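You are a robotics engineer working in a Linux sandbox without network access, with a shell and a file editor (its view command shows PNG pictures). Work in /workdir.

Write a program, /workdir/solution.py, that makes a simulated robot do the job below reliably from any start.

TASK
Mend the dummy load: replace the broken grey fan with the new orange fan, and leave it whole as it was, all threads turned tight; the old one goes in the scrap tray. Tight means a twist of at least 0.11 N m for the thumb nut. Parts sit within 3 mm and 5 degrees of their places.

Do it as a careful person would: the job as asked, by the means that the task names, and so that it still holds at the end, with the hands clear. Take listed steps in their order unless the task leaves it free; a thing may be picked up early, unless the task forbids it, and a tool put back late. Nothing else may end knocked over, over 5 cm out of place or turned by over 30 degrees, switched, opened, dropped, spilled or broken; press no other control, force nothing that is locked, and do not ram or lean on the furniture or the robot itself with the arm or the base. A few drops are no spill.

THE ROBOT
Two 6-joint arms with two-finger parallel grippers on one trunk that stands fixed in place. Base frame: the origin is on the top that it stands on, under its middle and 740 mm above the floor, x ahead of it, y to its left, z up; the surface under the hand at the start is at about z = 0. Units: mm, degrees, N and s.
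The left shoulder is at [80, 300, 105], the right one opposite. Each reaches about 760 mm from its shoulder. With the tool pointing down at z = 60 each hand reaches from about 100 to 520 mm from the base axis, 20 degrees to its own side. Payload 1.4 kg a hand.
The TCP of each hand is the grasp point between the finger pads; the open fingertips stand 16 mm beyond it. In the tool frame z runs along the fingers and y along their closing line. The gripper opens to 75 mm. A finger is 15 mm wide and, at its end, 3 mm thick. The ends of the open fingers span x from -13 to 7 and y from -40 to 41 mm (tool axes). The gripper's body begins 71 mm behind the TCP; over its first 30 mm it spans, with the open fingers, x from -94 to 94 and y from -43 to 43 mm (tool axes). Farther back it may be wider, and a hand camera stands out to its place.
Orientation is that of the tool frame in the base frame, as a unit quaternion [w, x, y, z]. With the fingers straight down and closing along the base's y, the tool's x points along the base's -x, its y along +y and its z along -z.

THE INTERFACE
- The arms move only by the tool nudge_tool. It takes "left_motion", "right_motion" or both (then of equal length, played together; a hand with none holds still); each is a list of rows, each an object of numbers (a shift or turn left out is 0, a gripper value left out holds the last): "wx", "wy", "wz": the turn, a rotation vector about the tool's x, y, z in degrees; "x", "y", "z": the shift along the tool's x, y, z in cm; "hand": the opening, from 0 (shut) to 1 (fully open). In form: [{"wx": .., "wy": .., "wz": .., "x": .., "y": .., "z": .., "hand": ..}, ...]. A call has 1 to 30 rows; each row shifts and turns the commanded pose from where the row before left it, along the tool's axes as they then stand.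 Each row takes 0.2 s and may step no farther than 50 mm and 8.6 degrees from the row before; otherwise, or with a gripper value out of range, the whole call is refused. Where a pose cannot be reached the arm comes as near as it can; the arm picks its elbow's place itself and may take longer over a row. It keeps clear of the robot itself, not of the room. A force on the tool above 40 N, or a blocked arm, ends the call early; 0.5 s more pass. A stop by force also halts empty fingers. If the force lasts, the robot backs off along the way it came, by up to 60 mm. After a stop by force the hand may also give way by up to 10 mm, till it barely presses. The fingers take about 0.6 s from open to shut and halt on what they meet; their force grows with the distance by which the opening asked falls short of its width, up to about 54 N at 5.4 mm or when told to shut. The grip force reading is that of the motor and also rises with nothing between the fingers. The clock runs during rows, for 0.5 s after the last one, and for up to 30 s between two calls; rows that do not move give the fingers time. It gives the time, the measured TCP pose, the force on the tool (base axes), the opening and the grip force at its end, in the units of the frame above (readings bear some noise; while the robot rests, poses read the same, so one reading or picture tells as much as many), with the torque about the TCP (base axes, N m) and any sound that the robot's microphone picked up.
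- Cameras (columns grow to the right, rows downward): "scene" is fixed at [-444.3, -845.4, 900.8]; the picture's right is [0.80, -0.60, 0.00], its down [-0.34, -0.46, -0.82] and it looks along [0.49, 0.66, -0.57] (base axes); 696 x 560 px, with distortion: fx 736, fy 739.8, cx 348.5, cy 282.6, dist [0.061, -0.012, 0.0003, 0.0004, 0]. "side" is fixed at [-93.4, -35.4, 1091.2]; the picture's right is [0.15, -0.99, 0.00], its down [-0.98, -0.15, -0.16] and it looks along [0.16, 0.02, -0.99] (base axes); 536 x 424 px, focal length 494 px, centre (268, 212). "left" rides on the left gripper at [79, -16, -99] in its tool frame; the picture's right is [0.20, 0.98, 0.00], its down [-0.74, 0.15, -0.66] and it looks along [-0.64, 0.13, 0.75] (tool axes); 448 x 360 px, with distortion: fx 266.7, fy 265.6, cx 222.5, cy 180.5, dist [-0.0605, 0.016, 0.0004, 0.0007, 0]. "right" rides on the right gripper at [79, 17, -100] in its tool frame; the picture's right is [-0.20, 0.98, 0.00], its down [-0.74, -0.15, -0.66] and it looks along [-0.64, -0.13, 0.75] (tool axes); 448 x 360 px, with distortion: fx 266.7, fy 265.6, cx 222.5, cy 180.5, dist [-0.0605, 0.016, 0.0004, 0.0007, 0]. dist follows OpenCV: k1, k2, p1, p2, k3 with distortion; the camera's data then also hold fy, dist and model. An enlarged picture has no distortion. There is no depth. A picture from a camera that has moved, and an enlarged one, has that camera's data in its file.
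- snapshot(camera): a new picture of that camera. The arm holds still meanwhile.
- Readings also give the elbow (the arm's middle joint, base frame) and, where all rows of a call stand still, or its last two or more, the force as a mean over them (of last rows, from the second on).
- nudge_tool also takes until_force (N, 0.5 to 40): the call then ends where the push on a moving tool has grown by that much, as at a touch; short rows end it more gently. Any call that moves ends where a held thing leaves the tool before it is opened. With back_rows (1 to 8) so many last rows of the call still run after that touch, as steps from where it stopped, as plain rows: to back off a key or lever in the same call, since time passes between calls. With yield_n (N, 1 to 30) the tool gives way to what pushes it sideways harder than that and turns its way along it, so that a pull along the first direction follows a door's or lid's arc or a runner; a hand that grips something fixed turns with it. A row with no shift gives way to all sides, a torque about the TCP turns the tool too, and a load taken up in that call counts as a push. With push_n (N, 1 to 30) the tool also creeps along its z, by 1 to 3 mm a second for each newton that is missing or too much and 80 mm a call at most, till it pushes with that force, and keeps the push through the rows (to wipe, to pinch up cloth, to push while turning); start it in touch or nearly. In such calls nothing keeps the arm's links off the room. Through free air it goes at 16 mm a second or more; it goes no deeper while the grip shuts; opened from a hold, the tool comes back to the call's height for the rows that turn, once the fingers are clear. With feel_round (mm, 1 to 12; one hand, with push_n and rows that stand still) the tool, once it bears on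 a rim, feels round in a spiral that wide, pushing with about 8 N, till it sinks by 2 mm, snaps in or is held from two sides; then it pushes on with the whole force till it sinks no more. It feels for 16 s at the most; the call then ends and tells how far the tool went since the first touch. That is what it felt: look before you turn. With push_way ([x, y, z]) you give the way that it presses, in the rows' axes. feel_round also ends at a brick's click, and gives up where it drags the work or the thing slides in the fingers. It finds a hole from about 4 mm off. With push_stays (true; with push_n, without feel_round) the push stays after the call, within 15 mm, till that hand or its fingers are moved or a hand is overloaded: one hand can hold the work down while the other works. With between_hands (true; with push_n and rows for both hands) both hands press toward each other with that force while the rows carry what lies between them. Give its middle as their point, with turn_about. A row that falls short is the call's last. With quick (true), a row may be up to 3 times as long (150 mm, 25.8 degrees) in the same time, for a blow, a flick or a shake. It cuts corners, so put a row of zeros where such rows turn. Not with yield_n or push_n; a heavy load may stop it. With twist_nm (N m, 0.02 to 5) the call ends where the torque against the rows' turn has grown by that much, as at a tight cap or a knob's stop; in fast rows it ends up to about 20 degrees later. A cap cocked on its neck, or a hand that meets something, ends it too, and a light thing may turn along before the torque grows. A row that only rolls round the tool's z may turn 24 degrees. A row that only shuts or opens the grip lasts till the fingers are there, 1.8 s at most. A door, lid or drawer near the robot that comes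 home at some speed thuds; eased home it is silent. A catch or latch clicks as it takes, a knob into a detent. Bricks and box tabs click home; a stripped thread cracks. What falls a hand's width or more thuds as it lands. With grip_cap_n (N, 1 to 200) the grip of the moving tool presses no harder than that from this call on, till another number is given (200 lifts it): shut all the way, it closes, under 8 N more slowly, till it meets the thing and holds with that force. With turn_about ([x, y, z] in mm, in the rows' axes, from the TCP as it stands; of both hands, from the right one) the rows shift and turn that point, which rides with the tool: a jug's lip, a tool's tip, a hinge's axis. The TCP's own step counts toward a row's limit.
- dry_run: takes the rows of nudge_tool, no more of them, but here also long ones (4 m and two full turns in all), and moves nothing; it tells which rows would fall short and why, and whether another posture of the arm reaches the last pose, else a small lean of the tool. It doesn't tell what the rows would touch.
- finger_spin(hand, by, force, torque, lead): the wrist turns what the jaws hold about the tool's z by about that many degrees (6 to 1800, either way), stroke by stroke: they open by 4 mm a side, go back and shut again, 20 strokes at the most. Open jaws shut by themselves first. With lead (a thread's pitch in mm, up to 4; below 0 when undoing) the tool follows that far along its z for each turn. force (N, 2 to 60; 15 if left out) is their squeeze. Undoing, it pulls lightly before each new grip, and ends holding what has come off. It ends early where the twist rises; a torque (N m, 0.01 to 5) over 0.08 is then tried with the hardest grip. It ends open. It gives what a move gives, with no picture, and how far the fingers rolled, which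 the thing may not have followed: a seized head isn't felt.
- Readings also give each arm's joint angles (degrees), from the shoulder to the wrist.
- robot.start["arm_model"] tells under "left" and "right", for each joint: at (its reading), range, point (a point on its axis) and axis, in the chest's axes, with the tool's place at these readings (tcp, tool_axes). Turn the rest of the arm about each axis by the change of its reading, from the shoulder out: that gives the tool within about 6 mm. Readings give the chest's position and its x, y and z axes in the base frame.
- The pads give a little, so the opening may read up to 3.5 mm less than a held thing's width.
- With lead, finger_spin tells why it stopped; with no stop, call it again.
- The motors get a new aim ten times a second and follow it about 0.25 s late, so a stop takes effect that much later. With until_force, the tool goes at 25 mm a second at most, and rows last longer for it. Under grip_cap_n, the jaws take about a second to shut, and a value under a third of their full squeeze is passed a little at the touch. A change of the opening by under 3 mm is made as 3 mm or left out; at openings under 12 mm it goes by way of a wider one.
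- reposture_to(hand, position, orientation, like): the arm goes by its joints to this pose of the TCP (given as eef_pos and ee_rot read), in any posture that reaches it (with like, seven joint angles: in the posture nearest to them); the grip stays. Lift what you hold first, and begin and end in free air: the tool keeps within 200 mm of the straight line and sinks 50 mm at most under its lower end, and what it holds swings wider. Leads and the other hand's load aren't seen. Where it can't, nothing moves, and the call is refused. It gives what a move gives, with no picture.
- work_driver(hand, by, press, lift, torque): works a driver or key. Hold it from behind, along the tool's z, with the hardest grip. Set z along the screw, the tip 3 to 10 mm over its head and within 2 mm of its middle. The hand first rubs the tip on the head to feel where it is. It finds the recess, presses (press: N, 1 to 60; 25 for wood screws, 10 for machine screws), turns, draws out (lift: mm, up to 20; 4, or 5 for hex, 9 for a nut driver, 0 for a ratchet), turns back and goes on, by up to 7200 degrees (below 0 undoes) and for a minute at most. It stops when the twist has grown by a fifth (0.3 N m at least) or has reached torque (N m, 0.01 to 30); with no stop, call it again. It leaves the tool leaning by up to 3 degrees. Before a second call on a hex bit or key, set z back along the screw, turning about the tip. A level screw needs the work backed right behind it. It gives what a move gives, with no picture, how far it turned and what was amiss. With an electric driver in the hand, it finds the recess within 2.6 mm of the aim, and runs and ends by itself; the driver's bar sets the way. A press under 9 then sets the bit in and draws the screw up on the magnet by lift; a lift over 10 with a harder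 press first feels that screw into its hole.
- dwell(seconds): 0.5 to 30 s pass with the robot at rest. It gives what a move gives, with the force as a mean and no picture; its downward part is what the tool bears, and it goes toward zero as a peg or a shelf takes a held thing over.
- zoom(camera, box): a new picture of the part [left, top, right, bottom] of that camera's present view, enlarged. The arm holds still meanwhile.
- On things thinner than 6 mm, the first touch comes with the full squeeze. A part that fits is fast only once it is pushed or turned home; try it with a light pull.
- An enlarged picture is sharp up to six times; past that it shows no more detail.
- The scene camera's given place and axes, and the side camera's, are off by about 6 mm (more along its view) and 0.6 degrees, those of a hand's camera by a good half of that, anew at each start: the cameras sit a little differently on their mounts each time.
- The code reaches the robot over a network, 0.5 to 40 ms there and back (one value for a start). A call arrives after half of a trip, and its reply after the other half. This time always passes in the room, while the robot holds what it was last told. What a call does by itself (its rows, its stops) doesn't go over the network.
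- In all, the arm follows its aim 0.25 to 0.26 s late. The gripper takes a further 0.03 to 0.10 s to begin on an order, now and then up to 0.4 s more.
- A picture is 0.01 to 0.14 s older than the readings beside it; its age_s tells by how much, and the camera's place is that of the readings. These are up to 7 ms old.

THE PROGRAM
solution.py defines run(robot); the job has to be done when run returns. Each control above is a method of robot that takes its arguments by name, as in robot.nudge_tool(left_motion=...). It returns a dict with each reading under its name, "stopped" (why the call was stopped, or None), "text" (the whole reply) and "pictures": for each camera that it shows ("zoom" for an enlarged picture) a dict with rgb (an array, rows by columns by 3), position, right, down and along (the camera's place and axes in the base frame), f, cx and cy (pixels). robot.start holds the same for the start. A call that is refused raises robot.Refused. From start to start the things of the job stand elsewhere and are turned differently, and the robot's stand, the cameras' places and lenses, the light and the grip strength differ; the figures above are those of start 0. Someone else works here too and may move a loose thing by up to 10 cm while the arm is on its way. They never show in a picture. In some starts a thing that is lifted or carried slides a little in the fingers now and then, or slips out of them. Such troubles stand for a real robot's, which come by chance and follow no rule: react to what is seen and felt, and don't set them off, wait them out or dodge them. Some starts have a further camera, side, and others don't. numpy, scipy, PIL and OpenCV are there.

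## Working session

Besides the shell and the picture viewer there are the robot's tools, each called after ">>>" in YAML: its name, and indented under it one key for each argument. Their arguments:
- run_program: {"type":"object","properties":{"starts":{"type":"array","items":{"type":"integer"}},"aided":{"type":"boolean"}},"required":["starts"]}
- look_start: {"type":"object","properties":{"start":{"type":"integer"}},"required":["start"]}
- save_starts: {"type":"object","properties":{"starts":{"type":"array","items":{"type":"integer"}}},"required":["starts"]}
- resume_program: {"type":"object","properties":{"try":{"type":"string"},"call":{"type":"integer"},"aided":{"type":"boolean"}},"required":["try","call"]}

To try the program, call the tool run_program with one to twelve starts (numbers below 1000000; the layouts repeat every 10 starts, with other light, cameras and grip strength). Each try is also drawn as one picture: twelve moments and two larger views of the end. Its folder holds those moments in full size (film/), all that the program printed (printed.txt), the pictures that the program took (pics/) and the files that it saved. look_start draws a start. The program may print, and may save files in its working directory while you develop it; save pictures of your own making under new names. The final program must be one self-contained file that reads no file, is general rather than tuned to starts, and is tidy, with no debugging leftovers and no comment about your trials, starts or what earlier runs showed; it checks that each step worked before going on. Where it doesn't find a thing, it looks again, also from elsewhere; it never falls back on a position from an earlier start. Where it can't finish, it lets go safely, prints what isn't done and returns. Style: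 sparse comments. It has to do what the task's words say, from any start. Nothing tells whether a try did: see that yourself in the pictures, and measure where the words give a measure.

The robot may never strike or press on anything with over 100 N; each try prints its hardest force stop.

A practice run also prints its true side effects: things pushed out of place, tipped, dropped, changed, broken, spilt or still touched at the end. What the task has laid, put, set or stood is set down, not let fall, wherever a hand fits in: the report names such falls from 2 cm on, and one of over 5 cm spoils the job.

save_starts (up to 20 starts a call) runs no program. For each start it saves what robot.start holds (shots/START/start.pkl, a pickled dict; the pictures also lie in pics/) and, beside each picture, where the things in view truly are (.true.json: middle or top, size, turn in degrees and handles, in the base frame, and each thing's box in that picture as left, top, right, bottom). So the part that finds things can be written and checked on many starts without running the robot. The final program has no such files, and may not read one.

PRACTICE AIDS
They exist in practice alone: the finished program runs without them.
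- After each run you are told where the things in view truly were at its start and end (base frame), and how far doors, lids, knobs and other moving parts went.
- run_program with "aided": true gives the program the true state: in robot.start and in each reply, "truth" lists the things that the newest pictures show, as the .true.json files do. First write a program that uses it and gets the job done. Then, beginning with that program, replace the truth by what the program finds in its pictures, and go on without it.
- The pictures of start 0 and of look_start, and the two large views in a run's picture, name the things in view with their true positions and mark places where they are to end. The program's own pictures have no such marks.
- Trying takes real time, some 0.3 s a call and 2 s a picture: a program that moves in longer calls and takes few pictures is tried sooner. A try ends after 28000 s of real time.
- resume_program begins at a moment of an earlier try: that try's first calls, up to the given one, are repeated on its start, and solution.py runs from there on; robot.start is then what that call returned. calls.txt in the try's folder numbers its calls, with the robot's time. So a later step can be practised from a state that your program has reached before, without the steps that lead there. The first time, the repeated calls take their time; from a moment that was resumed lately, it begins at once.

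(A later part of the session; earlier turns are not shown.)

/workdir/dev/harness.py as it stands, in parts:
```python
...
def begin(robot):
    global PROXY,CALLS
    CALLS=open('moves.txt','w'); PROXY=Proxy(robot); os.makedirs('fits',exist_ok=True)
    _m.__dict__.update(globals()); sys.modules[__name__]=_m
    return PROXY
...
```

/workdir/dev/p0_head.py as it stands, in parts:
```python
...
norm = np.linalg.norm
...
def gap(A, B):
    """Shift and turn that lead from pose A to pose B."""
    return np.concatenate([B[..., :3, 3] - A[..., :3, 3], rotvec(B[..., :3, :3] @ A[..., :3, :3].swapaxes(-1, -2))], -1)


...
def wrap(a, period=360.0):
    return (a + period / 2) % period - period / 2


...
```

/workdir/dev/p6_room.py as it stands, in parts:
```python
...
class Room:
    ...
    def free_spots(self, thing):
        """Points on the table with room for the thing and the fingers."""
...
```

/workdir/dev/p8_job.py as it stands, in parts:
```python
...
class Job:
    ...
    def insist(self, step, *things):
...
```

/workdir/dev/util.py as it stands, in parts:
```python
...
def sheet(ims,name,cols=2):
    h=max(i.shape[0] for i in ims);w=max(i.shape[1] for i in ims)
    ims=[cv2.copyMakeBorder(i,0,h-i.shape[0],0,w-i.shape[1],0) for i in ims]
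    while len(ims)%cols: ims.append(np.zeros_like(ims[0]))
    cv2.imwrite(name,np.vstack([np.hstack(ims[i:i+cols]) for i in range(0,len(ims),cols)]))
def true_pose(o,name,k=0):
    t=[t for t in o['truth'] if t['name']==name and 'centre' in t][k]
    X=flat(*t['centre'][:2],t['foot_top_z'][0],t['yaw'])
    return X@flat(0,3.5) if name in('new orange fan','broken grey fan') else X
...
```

View /workdir/v/ends.png

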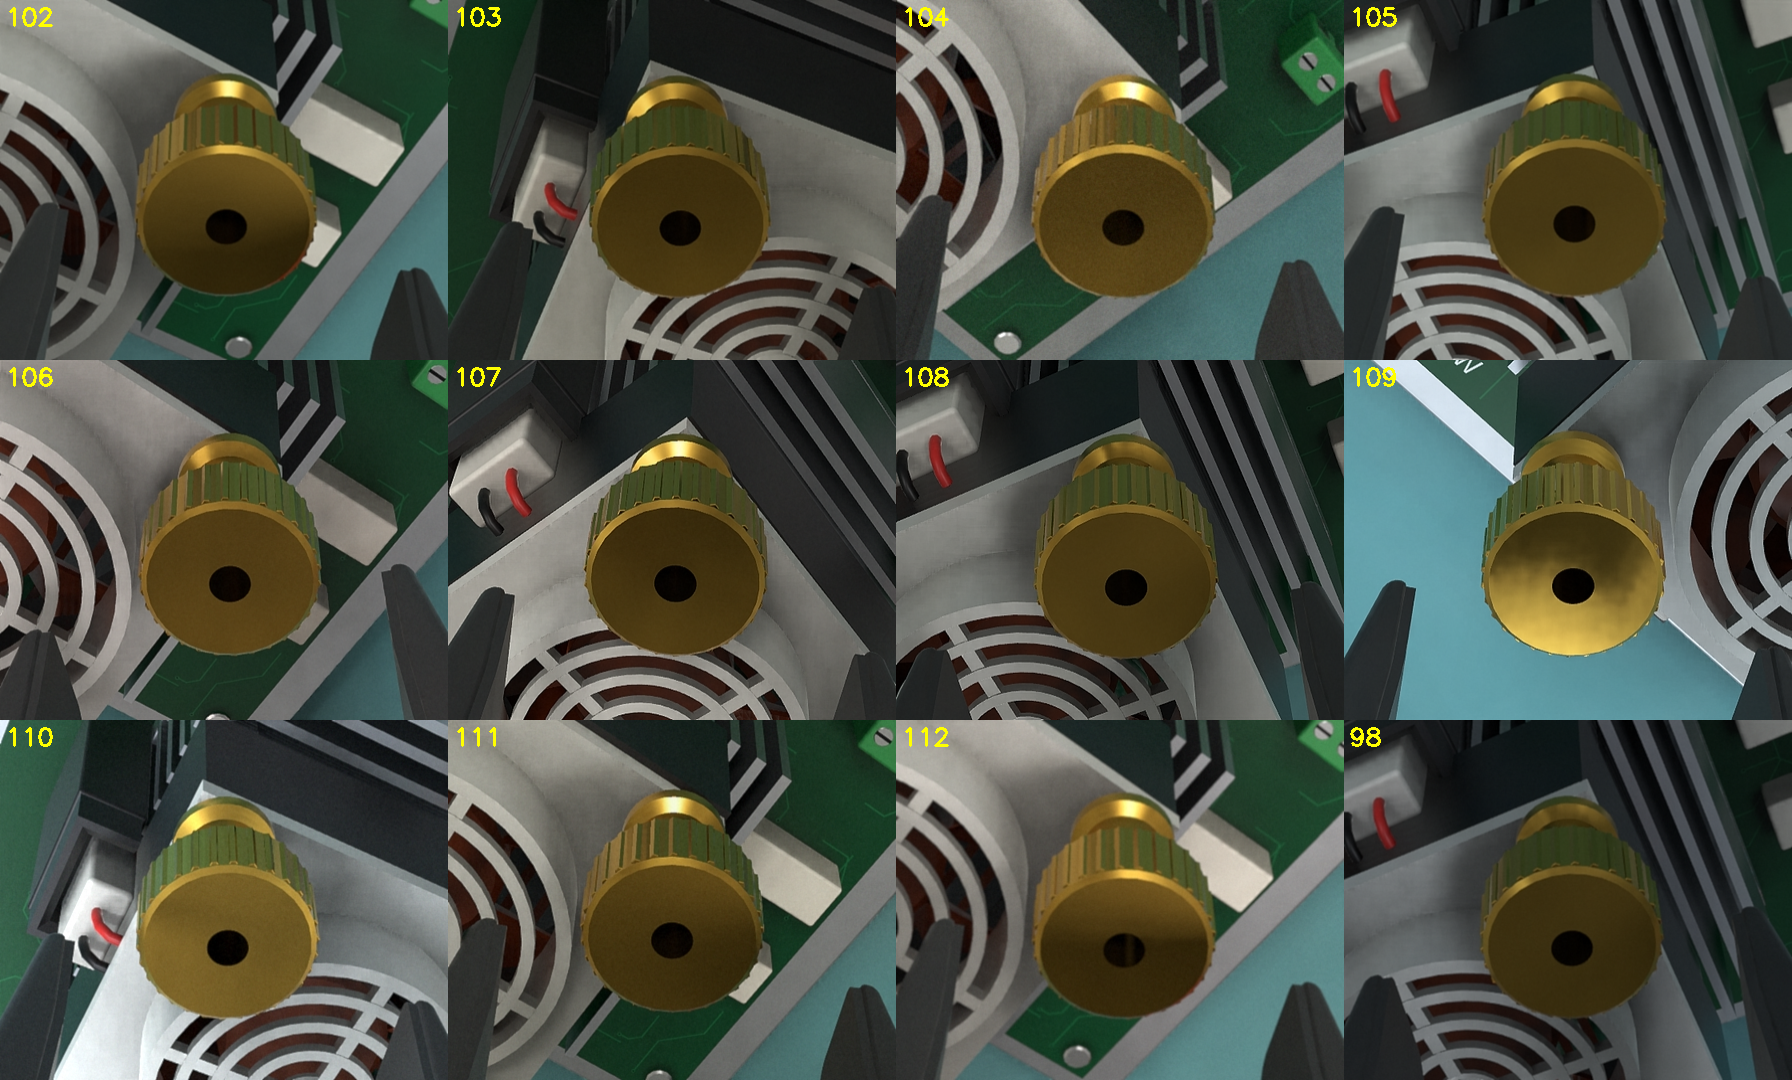

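>>> run_program:
  starts: [113,114,115,116,117,118,119,120,121,122,123,124]

```text
start 113: the program ran to its end; ended at 786 s after 548 calls; force stops 0; side effects: none; picture: runs/052_start113/film.png
truly, at the start (base frame, mm): dummy load middle [342.0, 303.0, 41.0], turned -79.0 degrees; new orange fan middle [135.0, 28.0, 13.0], turned 62.0 degrees; white fan guard middle [342.0, 303.0, 81.0], turned -79.0 degrees; thumb nut middle [313.0, 322.0, 88.0], turned -79.0 degrees; thumb nut middle [372.0, 283.0, 88.0], turned -79.0 degrees; broken grey fan middle [339.0, 302.0, 61.0], turned -79.0 degrees; scrap tray top [436.0, 555.0, 4.0], turned -111.0 degrees; fan leaflet middle [534.0, 117.0, 133.0], turned -124.0 degrees; scrap tray middle [436.0, 555.0, 14.0], turned -111.0 degrees
truly, at the end (base frame, mm): dummy load middle [342.0, 303.0, 41.0], turned -79.0 degrees; new orange fan middle [339.0, 302.0, 61.0], turned -79.0 degrees; white fan guard middle [342.0, 303.0, 80.0], turned -79.0 degrees; thumb nut middle [313.0, 322.0, 88.0], turned -171.0 degrees; thumb nut middle [372.0, 283.0, 88.0], turned 22.0 degrees; broken grey fan middle [426.0, 533.0, 17.0], turned -21.0 degrees; scrap tray top [436.0, 555.0, 4.0], turned -111.0 degrees; scrap tray middle [436.0, 555.0, 14.0], turned -111.0 degrees; fan leaflet middle [534.0, 117.0, 133.0], turned -124.0 degrees
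Done: the orange fan is in, the guard and the nuts are back on, the grey fan is in the tray.

start 114: the program ran to its end; ended at 723 s after 469 calls; force stops 0; side effects: none; picture: runs/052_start114/film.png
truly, at the start (base frame, mm): dummy load middle [332.0, 331.0, 41.0], turned -169.0 degrees; new orange fan middle [140.0, 47.0, 13.0], turned 89.0 degrees; white fan guard middle [332.0, 331.0, 81.0], turned -169.0 degrees; thumb nut middle [352.0, 361.0, 88.0], turned -169.0 degrees; thumb nut middle [313.0, 302.0, 88.0], turned -169.0 degrees; broken grey fan middle [332.0, 335.0, 61.0], turned -169.0 degrees; scrap tray top [446.0, 518.0, 4.0], turned -133.0 degrees; fan leaflet middle [479.0, 134.0, 133.0], turned -140.0 degrees; scrap tray middle [446.0, 518.0, 14.0], turned -133.0 degrees
truly, at the end (base frame, mm): dummy load middle [332.0, 332.0, 41.0], turned -169.0 degrees; new orange fan middle [331.0, 335.0, 61.0], turned -169.0 degrees; white fan guard middle [332.0, 332.0, 80.0], turned -169.0 degrees; thumb nut middle [352.0, 361.0, 88.0], turned -46.0 degrees; thumb nut middle [313.0, 302.0, 88.0], turned 99.0 degrees; broken grey fan middle [431.0, 503.0, 17.0], turned -43.0 degrees; scrap tray top [446.0, 518.0, 4.0], turned -133.0 degrees; fan leaflet middle [479.0, 134.0, 133.0], turned -140.0 degrees; scrap tray middle [446.0, 518.0, 14.0], turned -133.0 degrees
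Done: the orange fan is in, the guard and the nuts are back on, the grey fan is in the tray.

start 115: the program ran to its end; ended at 888 s after 607 calls; force stops 0; side effects: none; picture: runs/052_start115/film.png
truly, at the start (base frame, mm): dummy load middle [338.0, 317.0, 41.0], turned -99.0 degrees; new orange fan middle [212.0, 89.0, 13.0], turned 34.0 degrees; white fan guard middle [338.0, 317.0, 81.0], turned -99.0 degrees; thumb nut middle [318.0, 345.0, 88.0], turned -99.0 degrees; thumb nut middle [359.0, 288.0, 88.0], turned -99.0 degrees; broken grey fan middle [335.0, 317.0, 61.0], turned -99.0 degrees; scrap tray top [491.0, 497.0, 4.0], turned -128.0 degrees; scrap tray middle [491.0, 497.0, 14.0], turned -128.0 degrees; fan leaflet middle [463.0, 39.0, 133.0], turned -153.0 degrees
truly, at the end (base frame, mm): dummy load middle [338.0, 317.0, 41.0], turned -99.0 degrees; new orange fan middle [334.0, 317.0, 61.0], turned -99.0 degrees; white fan guard middle [338.0, 317.0, 80.0], turned -99.0 degrees; thumb nut middle [317.0, 345.0, 88.0], turned -71.0 degrees; thumb nut middle [359.0, 288.0, 88.0], turned 53.0 degrees; broken grey fan middle [477.0, 488.0, 17.0], turned -158.0 degrees; scrap tray top [491.0, 497.0, 4.0], turned -128.0 degrees; scrap tray middle [491.0, 497.0, 14.0], turned -128.0 degrees; fan leaflet middle [463.0, 39.0, 133.0], turned -153.0 degrees
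Done: the orange fan is in, the guard and the nuts are back on, the grey fan is in the tray.

start 116: the program ran to its end; ended at 786 s after 526 calls; force stops 0; side effects: none; picture: runs/052_start116/film.png
truly, at the start (base frame, mm): dummy load middle [170.0, -21.0, 41.0], turned -119.0 degrees; new orange fan middle [243.0, -321.0, 13.0], turned 28.0 degrees; white fan guard middle [170.0, -21.0, 81.0], turned -119.0 degrees; thumb nut middle [160.0, 13.0, 88.0], turned -119.0 degrees; thumb nut middle [179.0, -55.0, 88.0], turned -119.0 degrees; broken grey fan middle [167.0, -20.0, 61.0], turned -119.0 degrees; scrap tray top [256.0, 260.0, 4.0], turned -82.0 degrees; scrap tray middle [256.0, 260.0, 14.0], turned -82.0 degrees; fan leaflet middle [454.0, -116.0, 133.0], turned -92.0 degrees
truly, at the end (base frame, mm): dummy load middle [169.0, -21.0, 41.0], turned -119.0 degrees; new orange fan middle [166.0, -20.0, 61.0], turned -119.0 degrees; white fan guard middle [170.0, -22.0, 80.0], turned -119.0 degrees; thumb nut middle [160.0, 13.0, 88.0], turned 38.0 degrees; thumb nut middle [179.0, -55.0, 88.0], turned 27.0 degrees; broken grey fan middle [259.0, 262.0, 17.0], turned -82.0 degrees; scrap tray top [256.0, 260.0, 4.0], turned -82.0 degrees; scrap tray middle [256.0, 260.0, 14.0], turned -82.0 degrees; fan leaflet middle [454.0, -116.0, 133.0], turned -92.0 degrees
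Done: the orange fan is in, the guard and the nuts are back on, the grey fan is in the tray.

start 117: the program ran to its end; ended at 766 s after 497 calls; force stops 0; side effects: none; picture: runs/052_start117/film.png
truly, at the start (base frame, mm): dummy load middle [325.0, 254.0, 41.0], turned -112.0 degrees; new orange fan middle [105.0, 78.0, 13.0], turned 112.0 degrees; white fan guard middle [325.0, 254.0, 81.0], turned -112.0 degrees; thumb nut middle [311.0, 286.0, 88.0], turned -112.0 degrees; thumb nut middle [339.0, 221.0, 88.0], turned -112.0 degrees; broken grey fan middle [322.0, 255.0, 61.0], turned -112.0 degrees; scrap tray top [384.0, 493.0, 4.0], turned -167.0 degrees; scrap tray middle [384.0, 493.0, 14.0], turned -167.0 degrees; fan leaflet middle [563.0, 115.0, 133.0], turned -141.0 degrees
truly, at the end (base frame, mm): dummy load middle [325.0, 254.0, 41.0], turned -112.0 degrees; new orange fan middle [321.0, 256.0, 61.0], turned -112.0 degrees; white fan guard middle [324.0, 254.0, 80.0], turned -112.0 degrees; thumb nut middle [311.0, 286.0, 88.0], turned -116.0 degrees; thumb nut middle [339.0, 221.0, 88.0], turned 42.0 degrees; broken grey fan middle [364.0, 487.0, 17.0], turned -77.0 degrees; scrap tray top [384.0, 493.0, 4.0], turned -167.0 degrees; scrap tray middle [384.0, 493.0, 14.0], turned -167.0 degrees; fan leaflet middle [563.0, 115.0, 133.0], turned -141.0 degrees
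Done: the orange fan is in, the guard and the nuts are back on, the grey fan is in the tray.

start 118: the program ran to its end; ended at 766 s after 481 calls; force stops 0; side effects: none; picture: runs/052_start118/film.png
truly, at the start (base frame, mm): dummy load middle [184.0, -133.0, 41.0], turned -45.0 degrees; new orange fan middle [261.0, 52.0, 13.0], turned 66.0 degrees; white fan guard middle [184.0, -133.0, 81.0], turned -45.0 degrees; thumb nut middle [149.0, -133.0, 88.0], turned -45.0 degrees; thumb nut middle [219.0, -133.0, 88.0], turned -45.0 degrees; broken grey fan middle [182.0, -136.0, 61.0], turned -45.0 degrees; scrap tray top [172.0, 184.0, 4.0], turned -89.0 degrees; scrap tray middle [172.0, 184.0, 14.0], turned -89.0 degrees; fan leaflet middle [452.0, -41.0, 133.0], turned -98.0 degrees
truly, at the end (base frame, mm): dummy load middle [184.0, -133.0, 41.0], turned -45.0 degrees; new orange fan middle [181.0, -136.0, 61.0], turned -45.0 degrees; white fan guard middle [183.0, -134.0, 80.0], turned -45.0 degrees; thumb nut middle [148.0, -133.0, 88.0], turned -58.0 degrees; thumb nut middle [219.0, -133.0, 88.0], turned -84.0 degrees; broken grey fan middle [172.0, 169.0, 17.0], turned 151.0 degrees; scrap tray top [172.0, 184.0, 4.0], turned -89.0 degrees; scrap tray middle [172.0, 184.0, 14.0], turned -89.0 degrees; fan leaflet middle [452.0, -41.0, 133.0], turned -98.0 degrees
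Done: the orange fan is in, the guard and the nuts are back on, the grey fan is in the tray.

start 119: the program ran to its end; ended at 767 s after 487 calls; force stops 0; side effects: none; picture: runs/052_start119/film.png
truly, at the start (base frame, mm): dummy load middle [167.0, 124.0, 41.0], turned -68.0 degrees; new orange fan middle [186.0, -73.0, 13.0], turned 153.0 degrees; white fan guard middle [167.0, 124.0, 81.0], turned -68.0 degrees; thumb nut middle [135.0, 139.0, 88.0], turned -68.0 degrees; thumb nut middle [200.0, 110.0, 88.0], turned -68.0 degrees; broken grey fan middle [164.0, 123.0, 61.0], turned -68.0 degrees; scrap tray top [219.0, 392.0, 4.0], turned -90.0 degrees; scrap tray middle [219.0, 392.0, 14.0], turned -90.0 degrees; fan leaflet middle [463.0, 52.0, 133.0], turned -75.0 degrees
truly, at the end (base frame, mm): dummy load middle [167.0, 125.0, 41.0], turned -69.0 degrees; new orange fan middle [164.0, 124.0, 61.0], turned -69.0 degrees; white fan guard middle [167.0, 125.0, 80.0], turned -69.0 degrees; thumb nut middle [135.0, 139.0, 88.0], turned 48.0 degrees; thumb nut middle [199.0, 111.0, 88.0], turned -123.0 degrees; broken grey fan middle [218.0, 408.0, 17.0], turned 1.0 degrees; scrap tray top [219.0, 392.0, 4.0], turned -90.0 degrees; scrap tray middle [219.0, 392.0, 14.0], turned -90.0 degrees; fan leaflet middle [463.0, 52.0, 133.0], turned -75.0 degrees
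Done: the orange fan is in, the guard and the nuts are back on, the grey fan is in the tray.

start 120: the program ran to its end; ended at 812 s after 520 calls; force stops 0; side effects: none; picture: runs/052_start120/film.png
truly, at the start (base frame, mm): dummy load middle [172.0, 105.0, 41.0], turned -97.0 degrees; new orange fan middle [28.0, -119.0, 13.0], turned 65.0 degrees; white fan guard middle [172.0, 105.0, 81.0], turned -97.0 degrees; thumb nut middle [151.0, 133.0, 88.0], turned -97.0 degrees; thumb nut middle [194.0, 77.0, 88.0], turned -97.0 degrees; broken grey fan middle [169.0, 106.0, 61.0], turned -97.0 degrees; scrap tray top [209.0, 352.0, 4.0], turned -61.0 degrees; scrap tray middle [209.0, 352.0, 14.0], turned -61.0 degrees; fan leaflet middle [460.0, 53.0, 133.0], turned -82.0 degrees
truly, at the end (base frame, mm): dummy load middle [172.0, 106.0, 41.0], turned -98.0 degrees; new orange fan middle [168.0, 107.0, 61.0], turned -97.0 degrees; white fan guard middle [173.0, 107.0, 80.0], turned -98.0 degrees; thumb nut middle [151.0, 134.0, 88.0], turned 104.0 degrees; thumb nut middle [194.0, 78.0, 88.0], turned 19.0 degrees; broken grey fan middle [203.0, 348.0, 17.0], turned -30.0 degrees; scrap tray top [209.0, 352.0, 4.0], turned -61.0 degrees; scrap tray middle [209.0, 352.0, 14.0], turned -61.0 degrees; fan leaflet middle [460.0, 53.0, 133.0], turned -82.0 degrees
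Done: the orange fan is in, the guard and the nuts are back on, the grey fan is in the tray.

start 121: the program ran to its end; ended at 816 s after 528 calls; force stops 0; side effects: none; picture: runs/052_start121/film.png
truly, at the start (base frame, mm): dummy load middle [171.0, 69.0, 41.0], turned -62.0 degrees; new orange fan middle [101.0, -149.0, 13.0], turned -140.0 degrees; white fan guard middle [171.0, 69.0, 81.0], turned -62.0 degrees; thumb nut middle [137.0, 79.0, 88.0], turned -62.0 degrees; thumb nut middle [205.0, 58.0, 88.0], turned -62.0 degrees; broken grey fan middle [168.0, 67.0, 61.0], turned -62.0 degrees; scrap tray top [236.0, 324.0, 4.0], turned -78.0 degrees; scrap tray middle [236.0, 324.0, 14.0], turned -78.0 degrees; fan leaflet middle [449.0, 195.0, 133.0], turned -94.0 degrees
truly, at the end (base frame, mm): dummy load middle [171.0, 69.0, 41.0], turned -62.0 degrees; new orange fan middle [168.0, 66.0, 61.0], turned -62.0 degrees; white fan guard middle [171.0, 69.0, 80.0], turned -62.0 degrees; thumb nut middle [138.0, 79.0, 88.0], turned -101.0 degrees; thumb nut middle [205.0, 58.0, 88.0], turned 92.0 degrees; broken grey fan middle [238.0, 310.0, 17.0], turned 132.0 degrees; scrap tray top [236.0, 324.0, 4.0], turned -78.0 degrees; scrap tray middle [236.0, 324.0, 14.0], turned -78.0 degrees; fan leaflet middle [449.0, 195.0, 133.0], turned -94.0 degrees
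Done: the orange fan is in, the guard and the nuts are back on, the grey fan is in the tray.

start 122: the program ran to its end; ended at 704 s after 471 calls; force stops 0; side effects: none; picture: runs/052_start122/film.png
truly, at the start (base frame, mm): dummy load middle [190.0, 20.0, 41.0], turned 137.0 degrees; new orange fan middle [233.0, 248.0, 13.0], turned 10.0 degrees; white fan guard middle [190.0, 20.0, 81.0], turned 137.0 degrees; thumb nut middle [225.0, 21.0, 88.0], turned 137.0 degrees; thumb nut middle [155.0, 18.0, 88.0], turned 137.0 degrees; broken grey fan middle [192.0, 22.0, 61.0], turned 137.0 degrees; scrap tray top [277.0, -204.0, 4.0], turned 87.0 degrees; scrap tray middle [277.0, -204.0, 14.0], turned 87.0 degrees
truly, at the end (base frame, mm): dummy load middle [190.0, 20.0, 41.0], turned 137.0 degrees; new orange fan middle [192.0, 23.0, 61.0], turned 137.0 degrees; white fan guard middle [189.0, 20.0, 80.0], turned 137.0 degrees; thumb nut middle [225.0, 22.0, 88.0], turned -59.0 degrees; thumb nut middle [155.0, 19.0, 88.0], turned -100.0 degrees; broken grey fan middle [293.0, -206.0, 17.0], turned 87.0 degrees; scrap tray top [277.0, -204.0, 4.0], turned 87.0 degrees; scrap tray middle [277.0, -204.0, 14.0], turned 87.0 degrees
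Done: the orange fan is in, the guard and the nuts are back on, the grey fan is in the tray.

start 123: the program ran to its end; ended at 784 s after 532 calls; force stops 0; side effects: none; picture: runs/052_start123/film.png
truly, at the start (base frame, mm): dummy load middle [342.0, 303.0, 41.0], turned -79.0 degrees; new orange fan middle [135.0, 28.0, 13.0], turned 62.0 degrees; white fan guard middle [342.0, 303.0, 81.0], turned -79.0 degrees; thumb nut middle [313.0, 322.0, 88.0], turned -79.0 degrees; thumb nut middle [372.0, 283.0, 88.0], turned -79.0 degrees; broken grey fan middle [339.0, 302.0, 61.0], turned -79.0 degrees; scrap tray top [436.0, 555.0, 4.0], turned -111.0 degrees; fan leaflet middle [534.0, 117.0, 133.0], turned -124.0 degrees; scrap tray middle [436.0, 555.0, 14.0], turned -111.0 degrees
truly, at the end (base frame, mm): dummy load middle [342.0, 303.0, 41.0], turned -79.0 degrees; new orange fan middle [338.0, 303.0, 61.0], turned -79.0 degrees; white fan guard middle [342.0, 304.0, 80.0], turned -79.0 degrees; thumb nut middle [313.0, 323.0, 88.0], turned -174.0 degrees; thumb nut middle [372.0, 283.0, 88.0], turned 85.0 degrees; broken grey fan middle [427.0, 541.0, 17.0], turned -141.0 degrees; scrap tray top [436.0, 555.0, 4.0], turned -111.0 degrees; scrap tray middle [436.0, 555.0, 14.0], turned -111.0 degrees; fan leaflet middle [534.0, 117.0, 133.0], turned -124.0 degrees
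Done: the orange fan is in, the guard and the nuts are back on, the grey fan is in the tray.

start 124: the program ran to its end; ended at 715 s after 472 calls; force stops 0; side effects: none; picture: runs/052_start124/film.png
truly, at the start (base frame, mm): dummy load middle [332.0, 331.0, 41.0], turned -169.0 degrees; new orange fan middle [140.0, 47.0, 13.0], turned 89.0 degrees; white fan guard middle [332.0, 331.0, 81.0], turned -169.0 degrees; thumb nut middle [352.0, 361.0, 88.0], turned -169.0 degrees; thumb nut middle [313.0, 302.0, 88.0], turned -169.0 degrees; broken grey fan middle [332.0, 335.0, 61.0], turned -169.0 degrees; scrap tray top [446.0, 518.0, 4.0], turned -133.0 degrees; fan leaflet middle [479.0, 134.0, 133.0], turned -140.0 degrees; scrap tray middle [446.0, 518.0, 14.0], turned -133.0 degrees
truly, at the end (base frame, mm): dummy load middle [332.0, 331.0, 41.0], turned -169.0 degrees; new orange fan middle [331.0, 334.0, 61.0], turned -169.0 degrees; white fan guard middle [332.0, 331.0, 80.0], turned -169.0 degrees; thumb nut middle [352.0, 360.0, 88.0], turned -50.0 degrees; thumb nut middle [312.0, 302.0, 88.0], turned 132.0 degrees; broken grey fan middle [431.0, 503.0, 17.0], turned -43.0 degrees; scrap tray top [445.0, 518.0, 4.0], turned -133.0 degrees; fan leaflet middle [479.0, 134.0, 133.0], turned -140.0 degrees; scrap tray middle [445.0, 518.0, 14.0], turned -133.0 degrees
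Done: the orange fan is in, the guard and the nuts are back on, the grey fan is in the tray.
```

```bash
cd /workdir; cmp solution.py dev/final_051.py && echo same; for d in runs/051_start* runs/052_start*; do echo "$(basename $d): $(ls $d/pics | grep 'side.png' | tr '\n' ' ') dwell $(grep -c dwell $d/calls.txt)"; done; grep -v "zoom\|nudge_tool$\|snapshot\|dwell\|reposture_to$" runs/052_start115/calls.txt | head -5
```

```text
same
051_start102: 000_side.png  dwell 32
051_start103: 000_side.png 097_side.png  dwell 38
051_start104: 000_side.png  dwell 22
051_start105: 000_side.png 246_side.png  dwell 20
051_start106: 000_side.png 454_side.png 466_side.png  dwell 32
051_start107: 000_side.png 451_side.png 461_side.png  dwell 32
051_start108: 000_side.png  dwell 30
051_start109: 000_side.png  dwell 26
051_start110: 000_side.png  dwell 28
051_start111: 000_side.png  dwell 24
051_start112: 000_side.png  dwell 30
051_start98: 000_side.png  dwell 28
052_start113: 000_side.png  dwell 38
052_start114: 000_side.png  dwell 20
052_start115: 000_side.png 097_side.png 241_side.png 463_side.png 492_side.png  dwell 32
052_start116: 000_side.png  dwell 32
052_start117: 000_side.png  dwell 28
052_start118: 000_side.png  dwell 32
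052_start119: 000_side.png  dwell 40
052_start120: 000_side.png  dwell 30
052_start121: 000_side.png  dwell 28
052_start122: 000_side.png  dwell 20
052_start123: 000_side.png  dwell 50
052_start124: 000_side.png  dwell 32
```

```bash
cd /workdir; cat > /tmp/t.py <<'EOF'
ims=[]
for run,k in (('051_start103',97),('051_start105',246),('051_start106',454),('051_start107',451),('052_start115',97),('052_start115',241),('052_start115',463),('052_start115',492)):
    row=[]
    for i in (k-4,k-3,k-2,k,k+1):
        f=glob.glob(f'/workdir/runs/{run}/pics/{i:03d}_*.png')[0]; im=cv2.resize(cv2.imread(f),(340,272)); cv2.putText(im,run[-3:]+' '+f.split('/')[-1][:-4],(5,20),0,.6,(0,255,255),2); ims.append(im)
sheet(ims,'/workdir/v/ends.png',5)
EOF
dev/mk /tmp/t.py
```

```text
Traceback (most recent call last):
  File "/tmp/run_16951.py", line 2251, in <module>
    f=glob.glob(f'/workdir/runs/{run}/pics/{i:03d}_*.png')[0]; im=cv2.resize(cv2.imread(f),(340,272)); cv2.putText(im,run[-3:]+' '+f.split('/')[-1][:-4],(5,20),0,.6,(0,255,255),2); ims.append(im)
      ~~~~~~~~~~~~~~~~~~~~~~~~~~~~~~~~~~~~~~~~~~~~~~~~~~~~^^^
IndexError: list index out of range
```

View /workdir/v/ends.png

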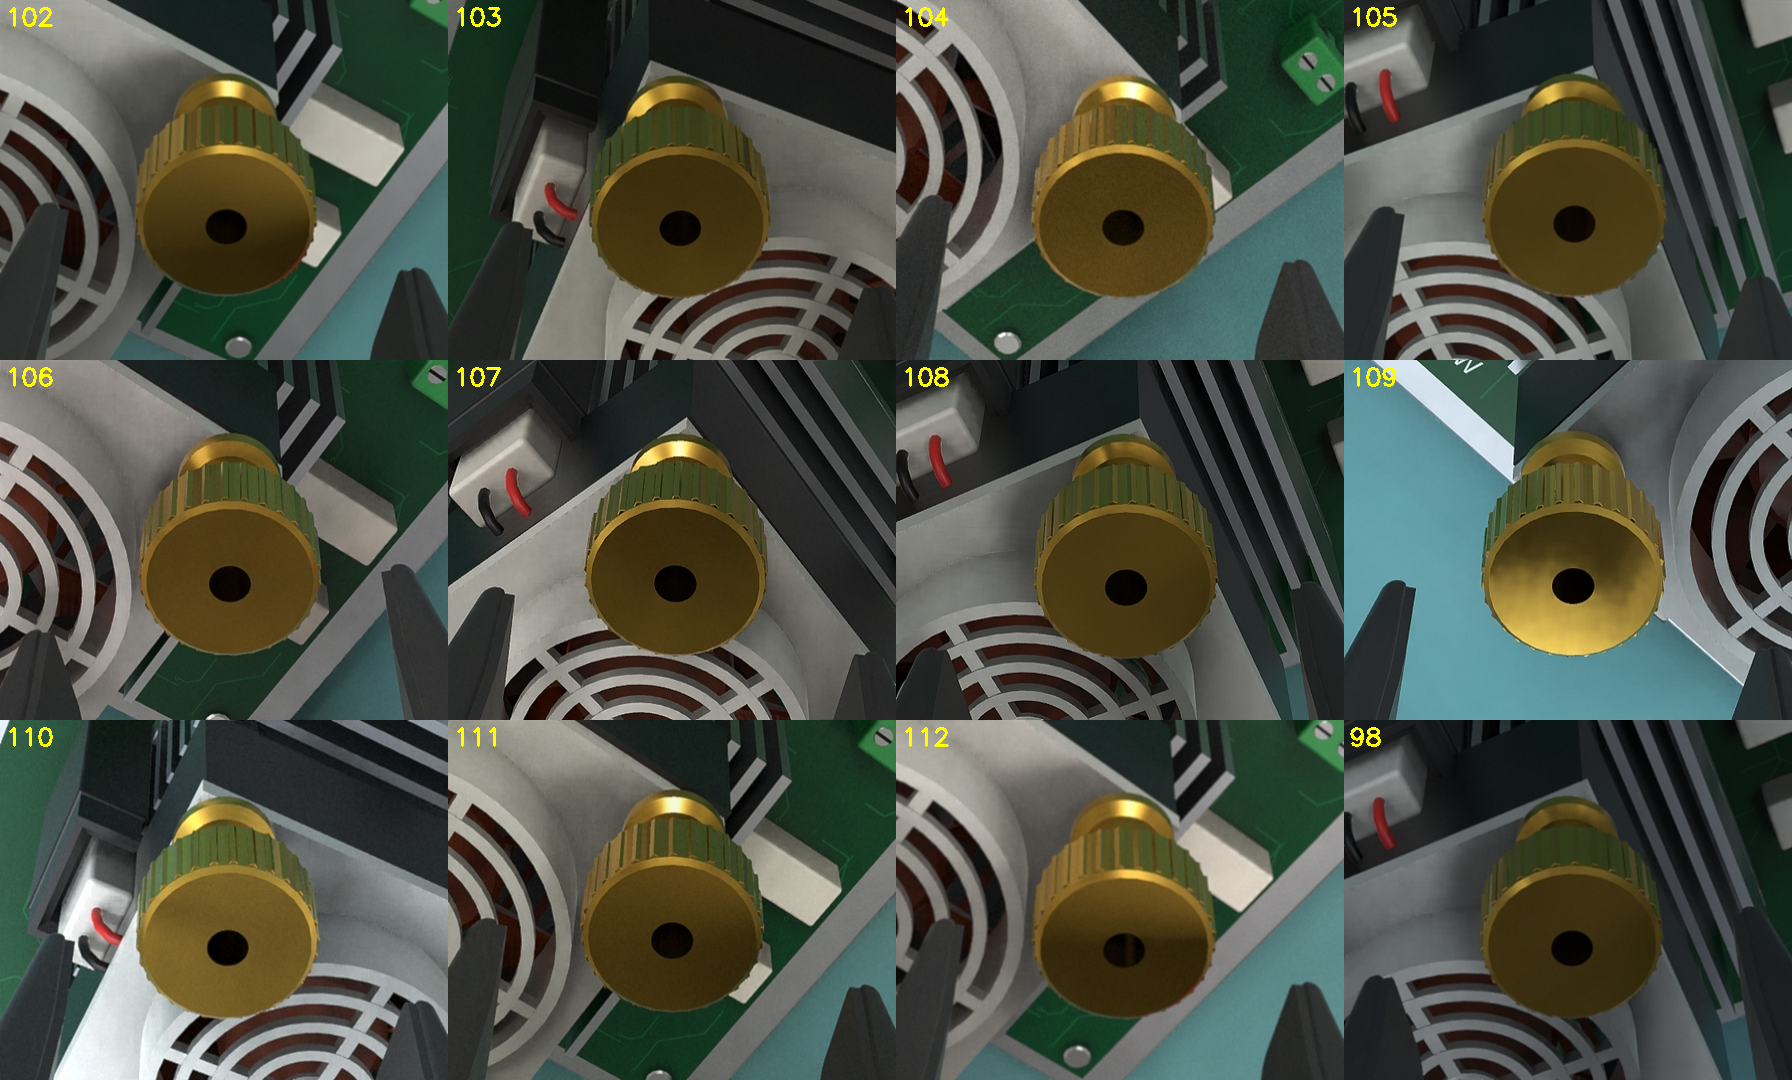

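```bash
cd /workdir; cat > /tmp/t.py <<'EOF'
ims=[]
for run,k in (('051_start103',97),('051_start105',246),('051_start106',454),('051_start107',451),('052_start115',97),('052_start115',241),('052_start115',463),('052_start115',492)):
    F=sorted(glob.glob(f'/workdir/runs/{run}/pics/*.png')); n=[i for i,f in enumerate(F) if f.endswith(f'{k:03d}_side.png')][0]
    for i in (n-5,n-4,n-3,n-2,n,n+1):
        f=F[i]; im=cv2.resize(cv2.imread(f),(310,248)); cv2.putText(im,run[-3:]+' '+f.split('/')[-1][:-4],(5,20),0,.6,(0,255,255),2); ims.append(im)
sheet(ims,'/workdir/v/seeks.png',6)
EOF
dev/mk /tmp/t.py
```

```text
(no output)
```

View /workdir/v/seeks.png

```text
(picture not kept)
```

```bash
cd /workdir; cat > dev/x18.py <<'EOF'
def run(robot):
    W=time.time(); robot=begin(robot); tr=robot.truth
    robot.start={**robot.start,'pictures':{k:v for k,v in robot.start['pictures'].items() if k!='side'}}
    j=Job(robot); r=j.room
    try: j.insist(j.survey)
    except Trouble as e: print('FAILED',e)
    for t,name,period in((r.load,'dummy load',360),(r.new,'new orange fan',90),(r.tray,'scrap tray',180),(r.leaflet,'fan leaflet',180)):
        if t.X is None: print(t.name,'none;',end=' ')
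        elif any(x['name']==name and 'centre' in x for x in tr):
            e=gap(true_pose(tr,name),t.X); print(f'{t.name} {norm(e[:2]):.0f}mm {wrap(e[5],period):.0f}deg;',end=' ')
        else: print(t.name,t.X[:2,3].round(),end=' ')
    print('spots',len(r.free_spots(r.guard)),'calls',robot.n)
EOF
dev/build dev/x18.py
```

```text
(no output)
```

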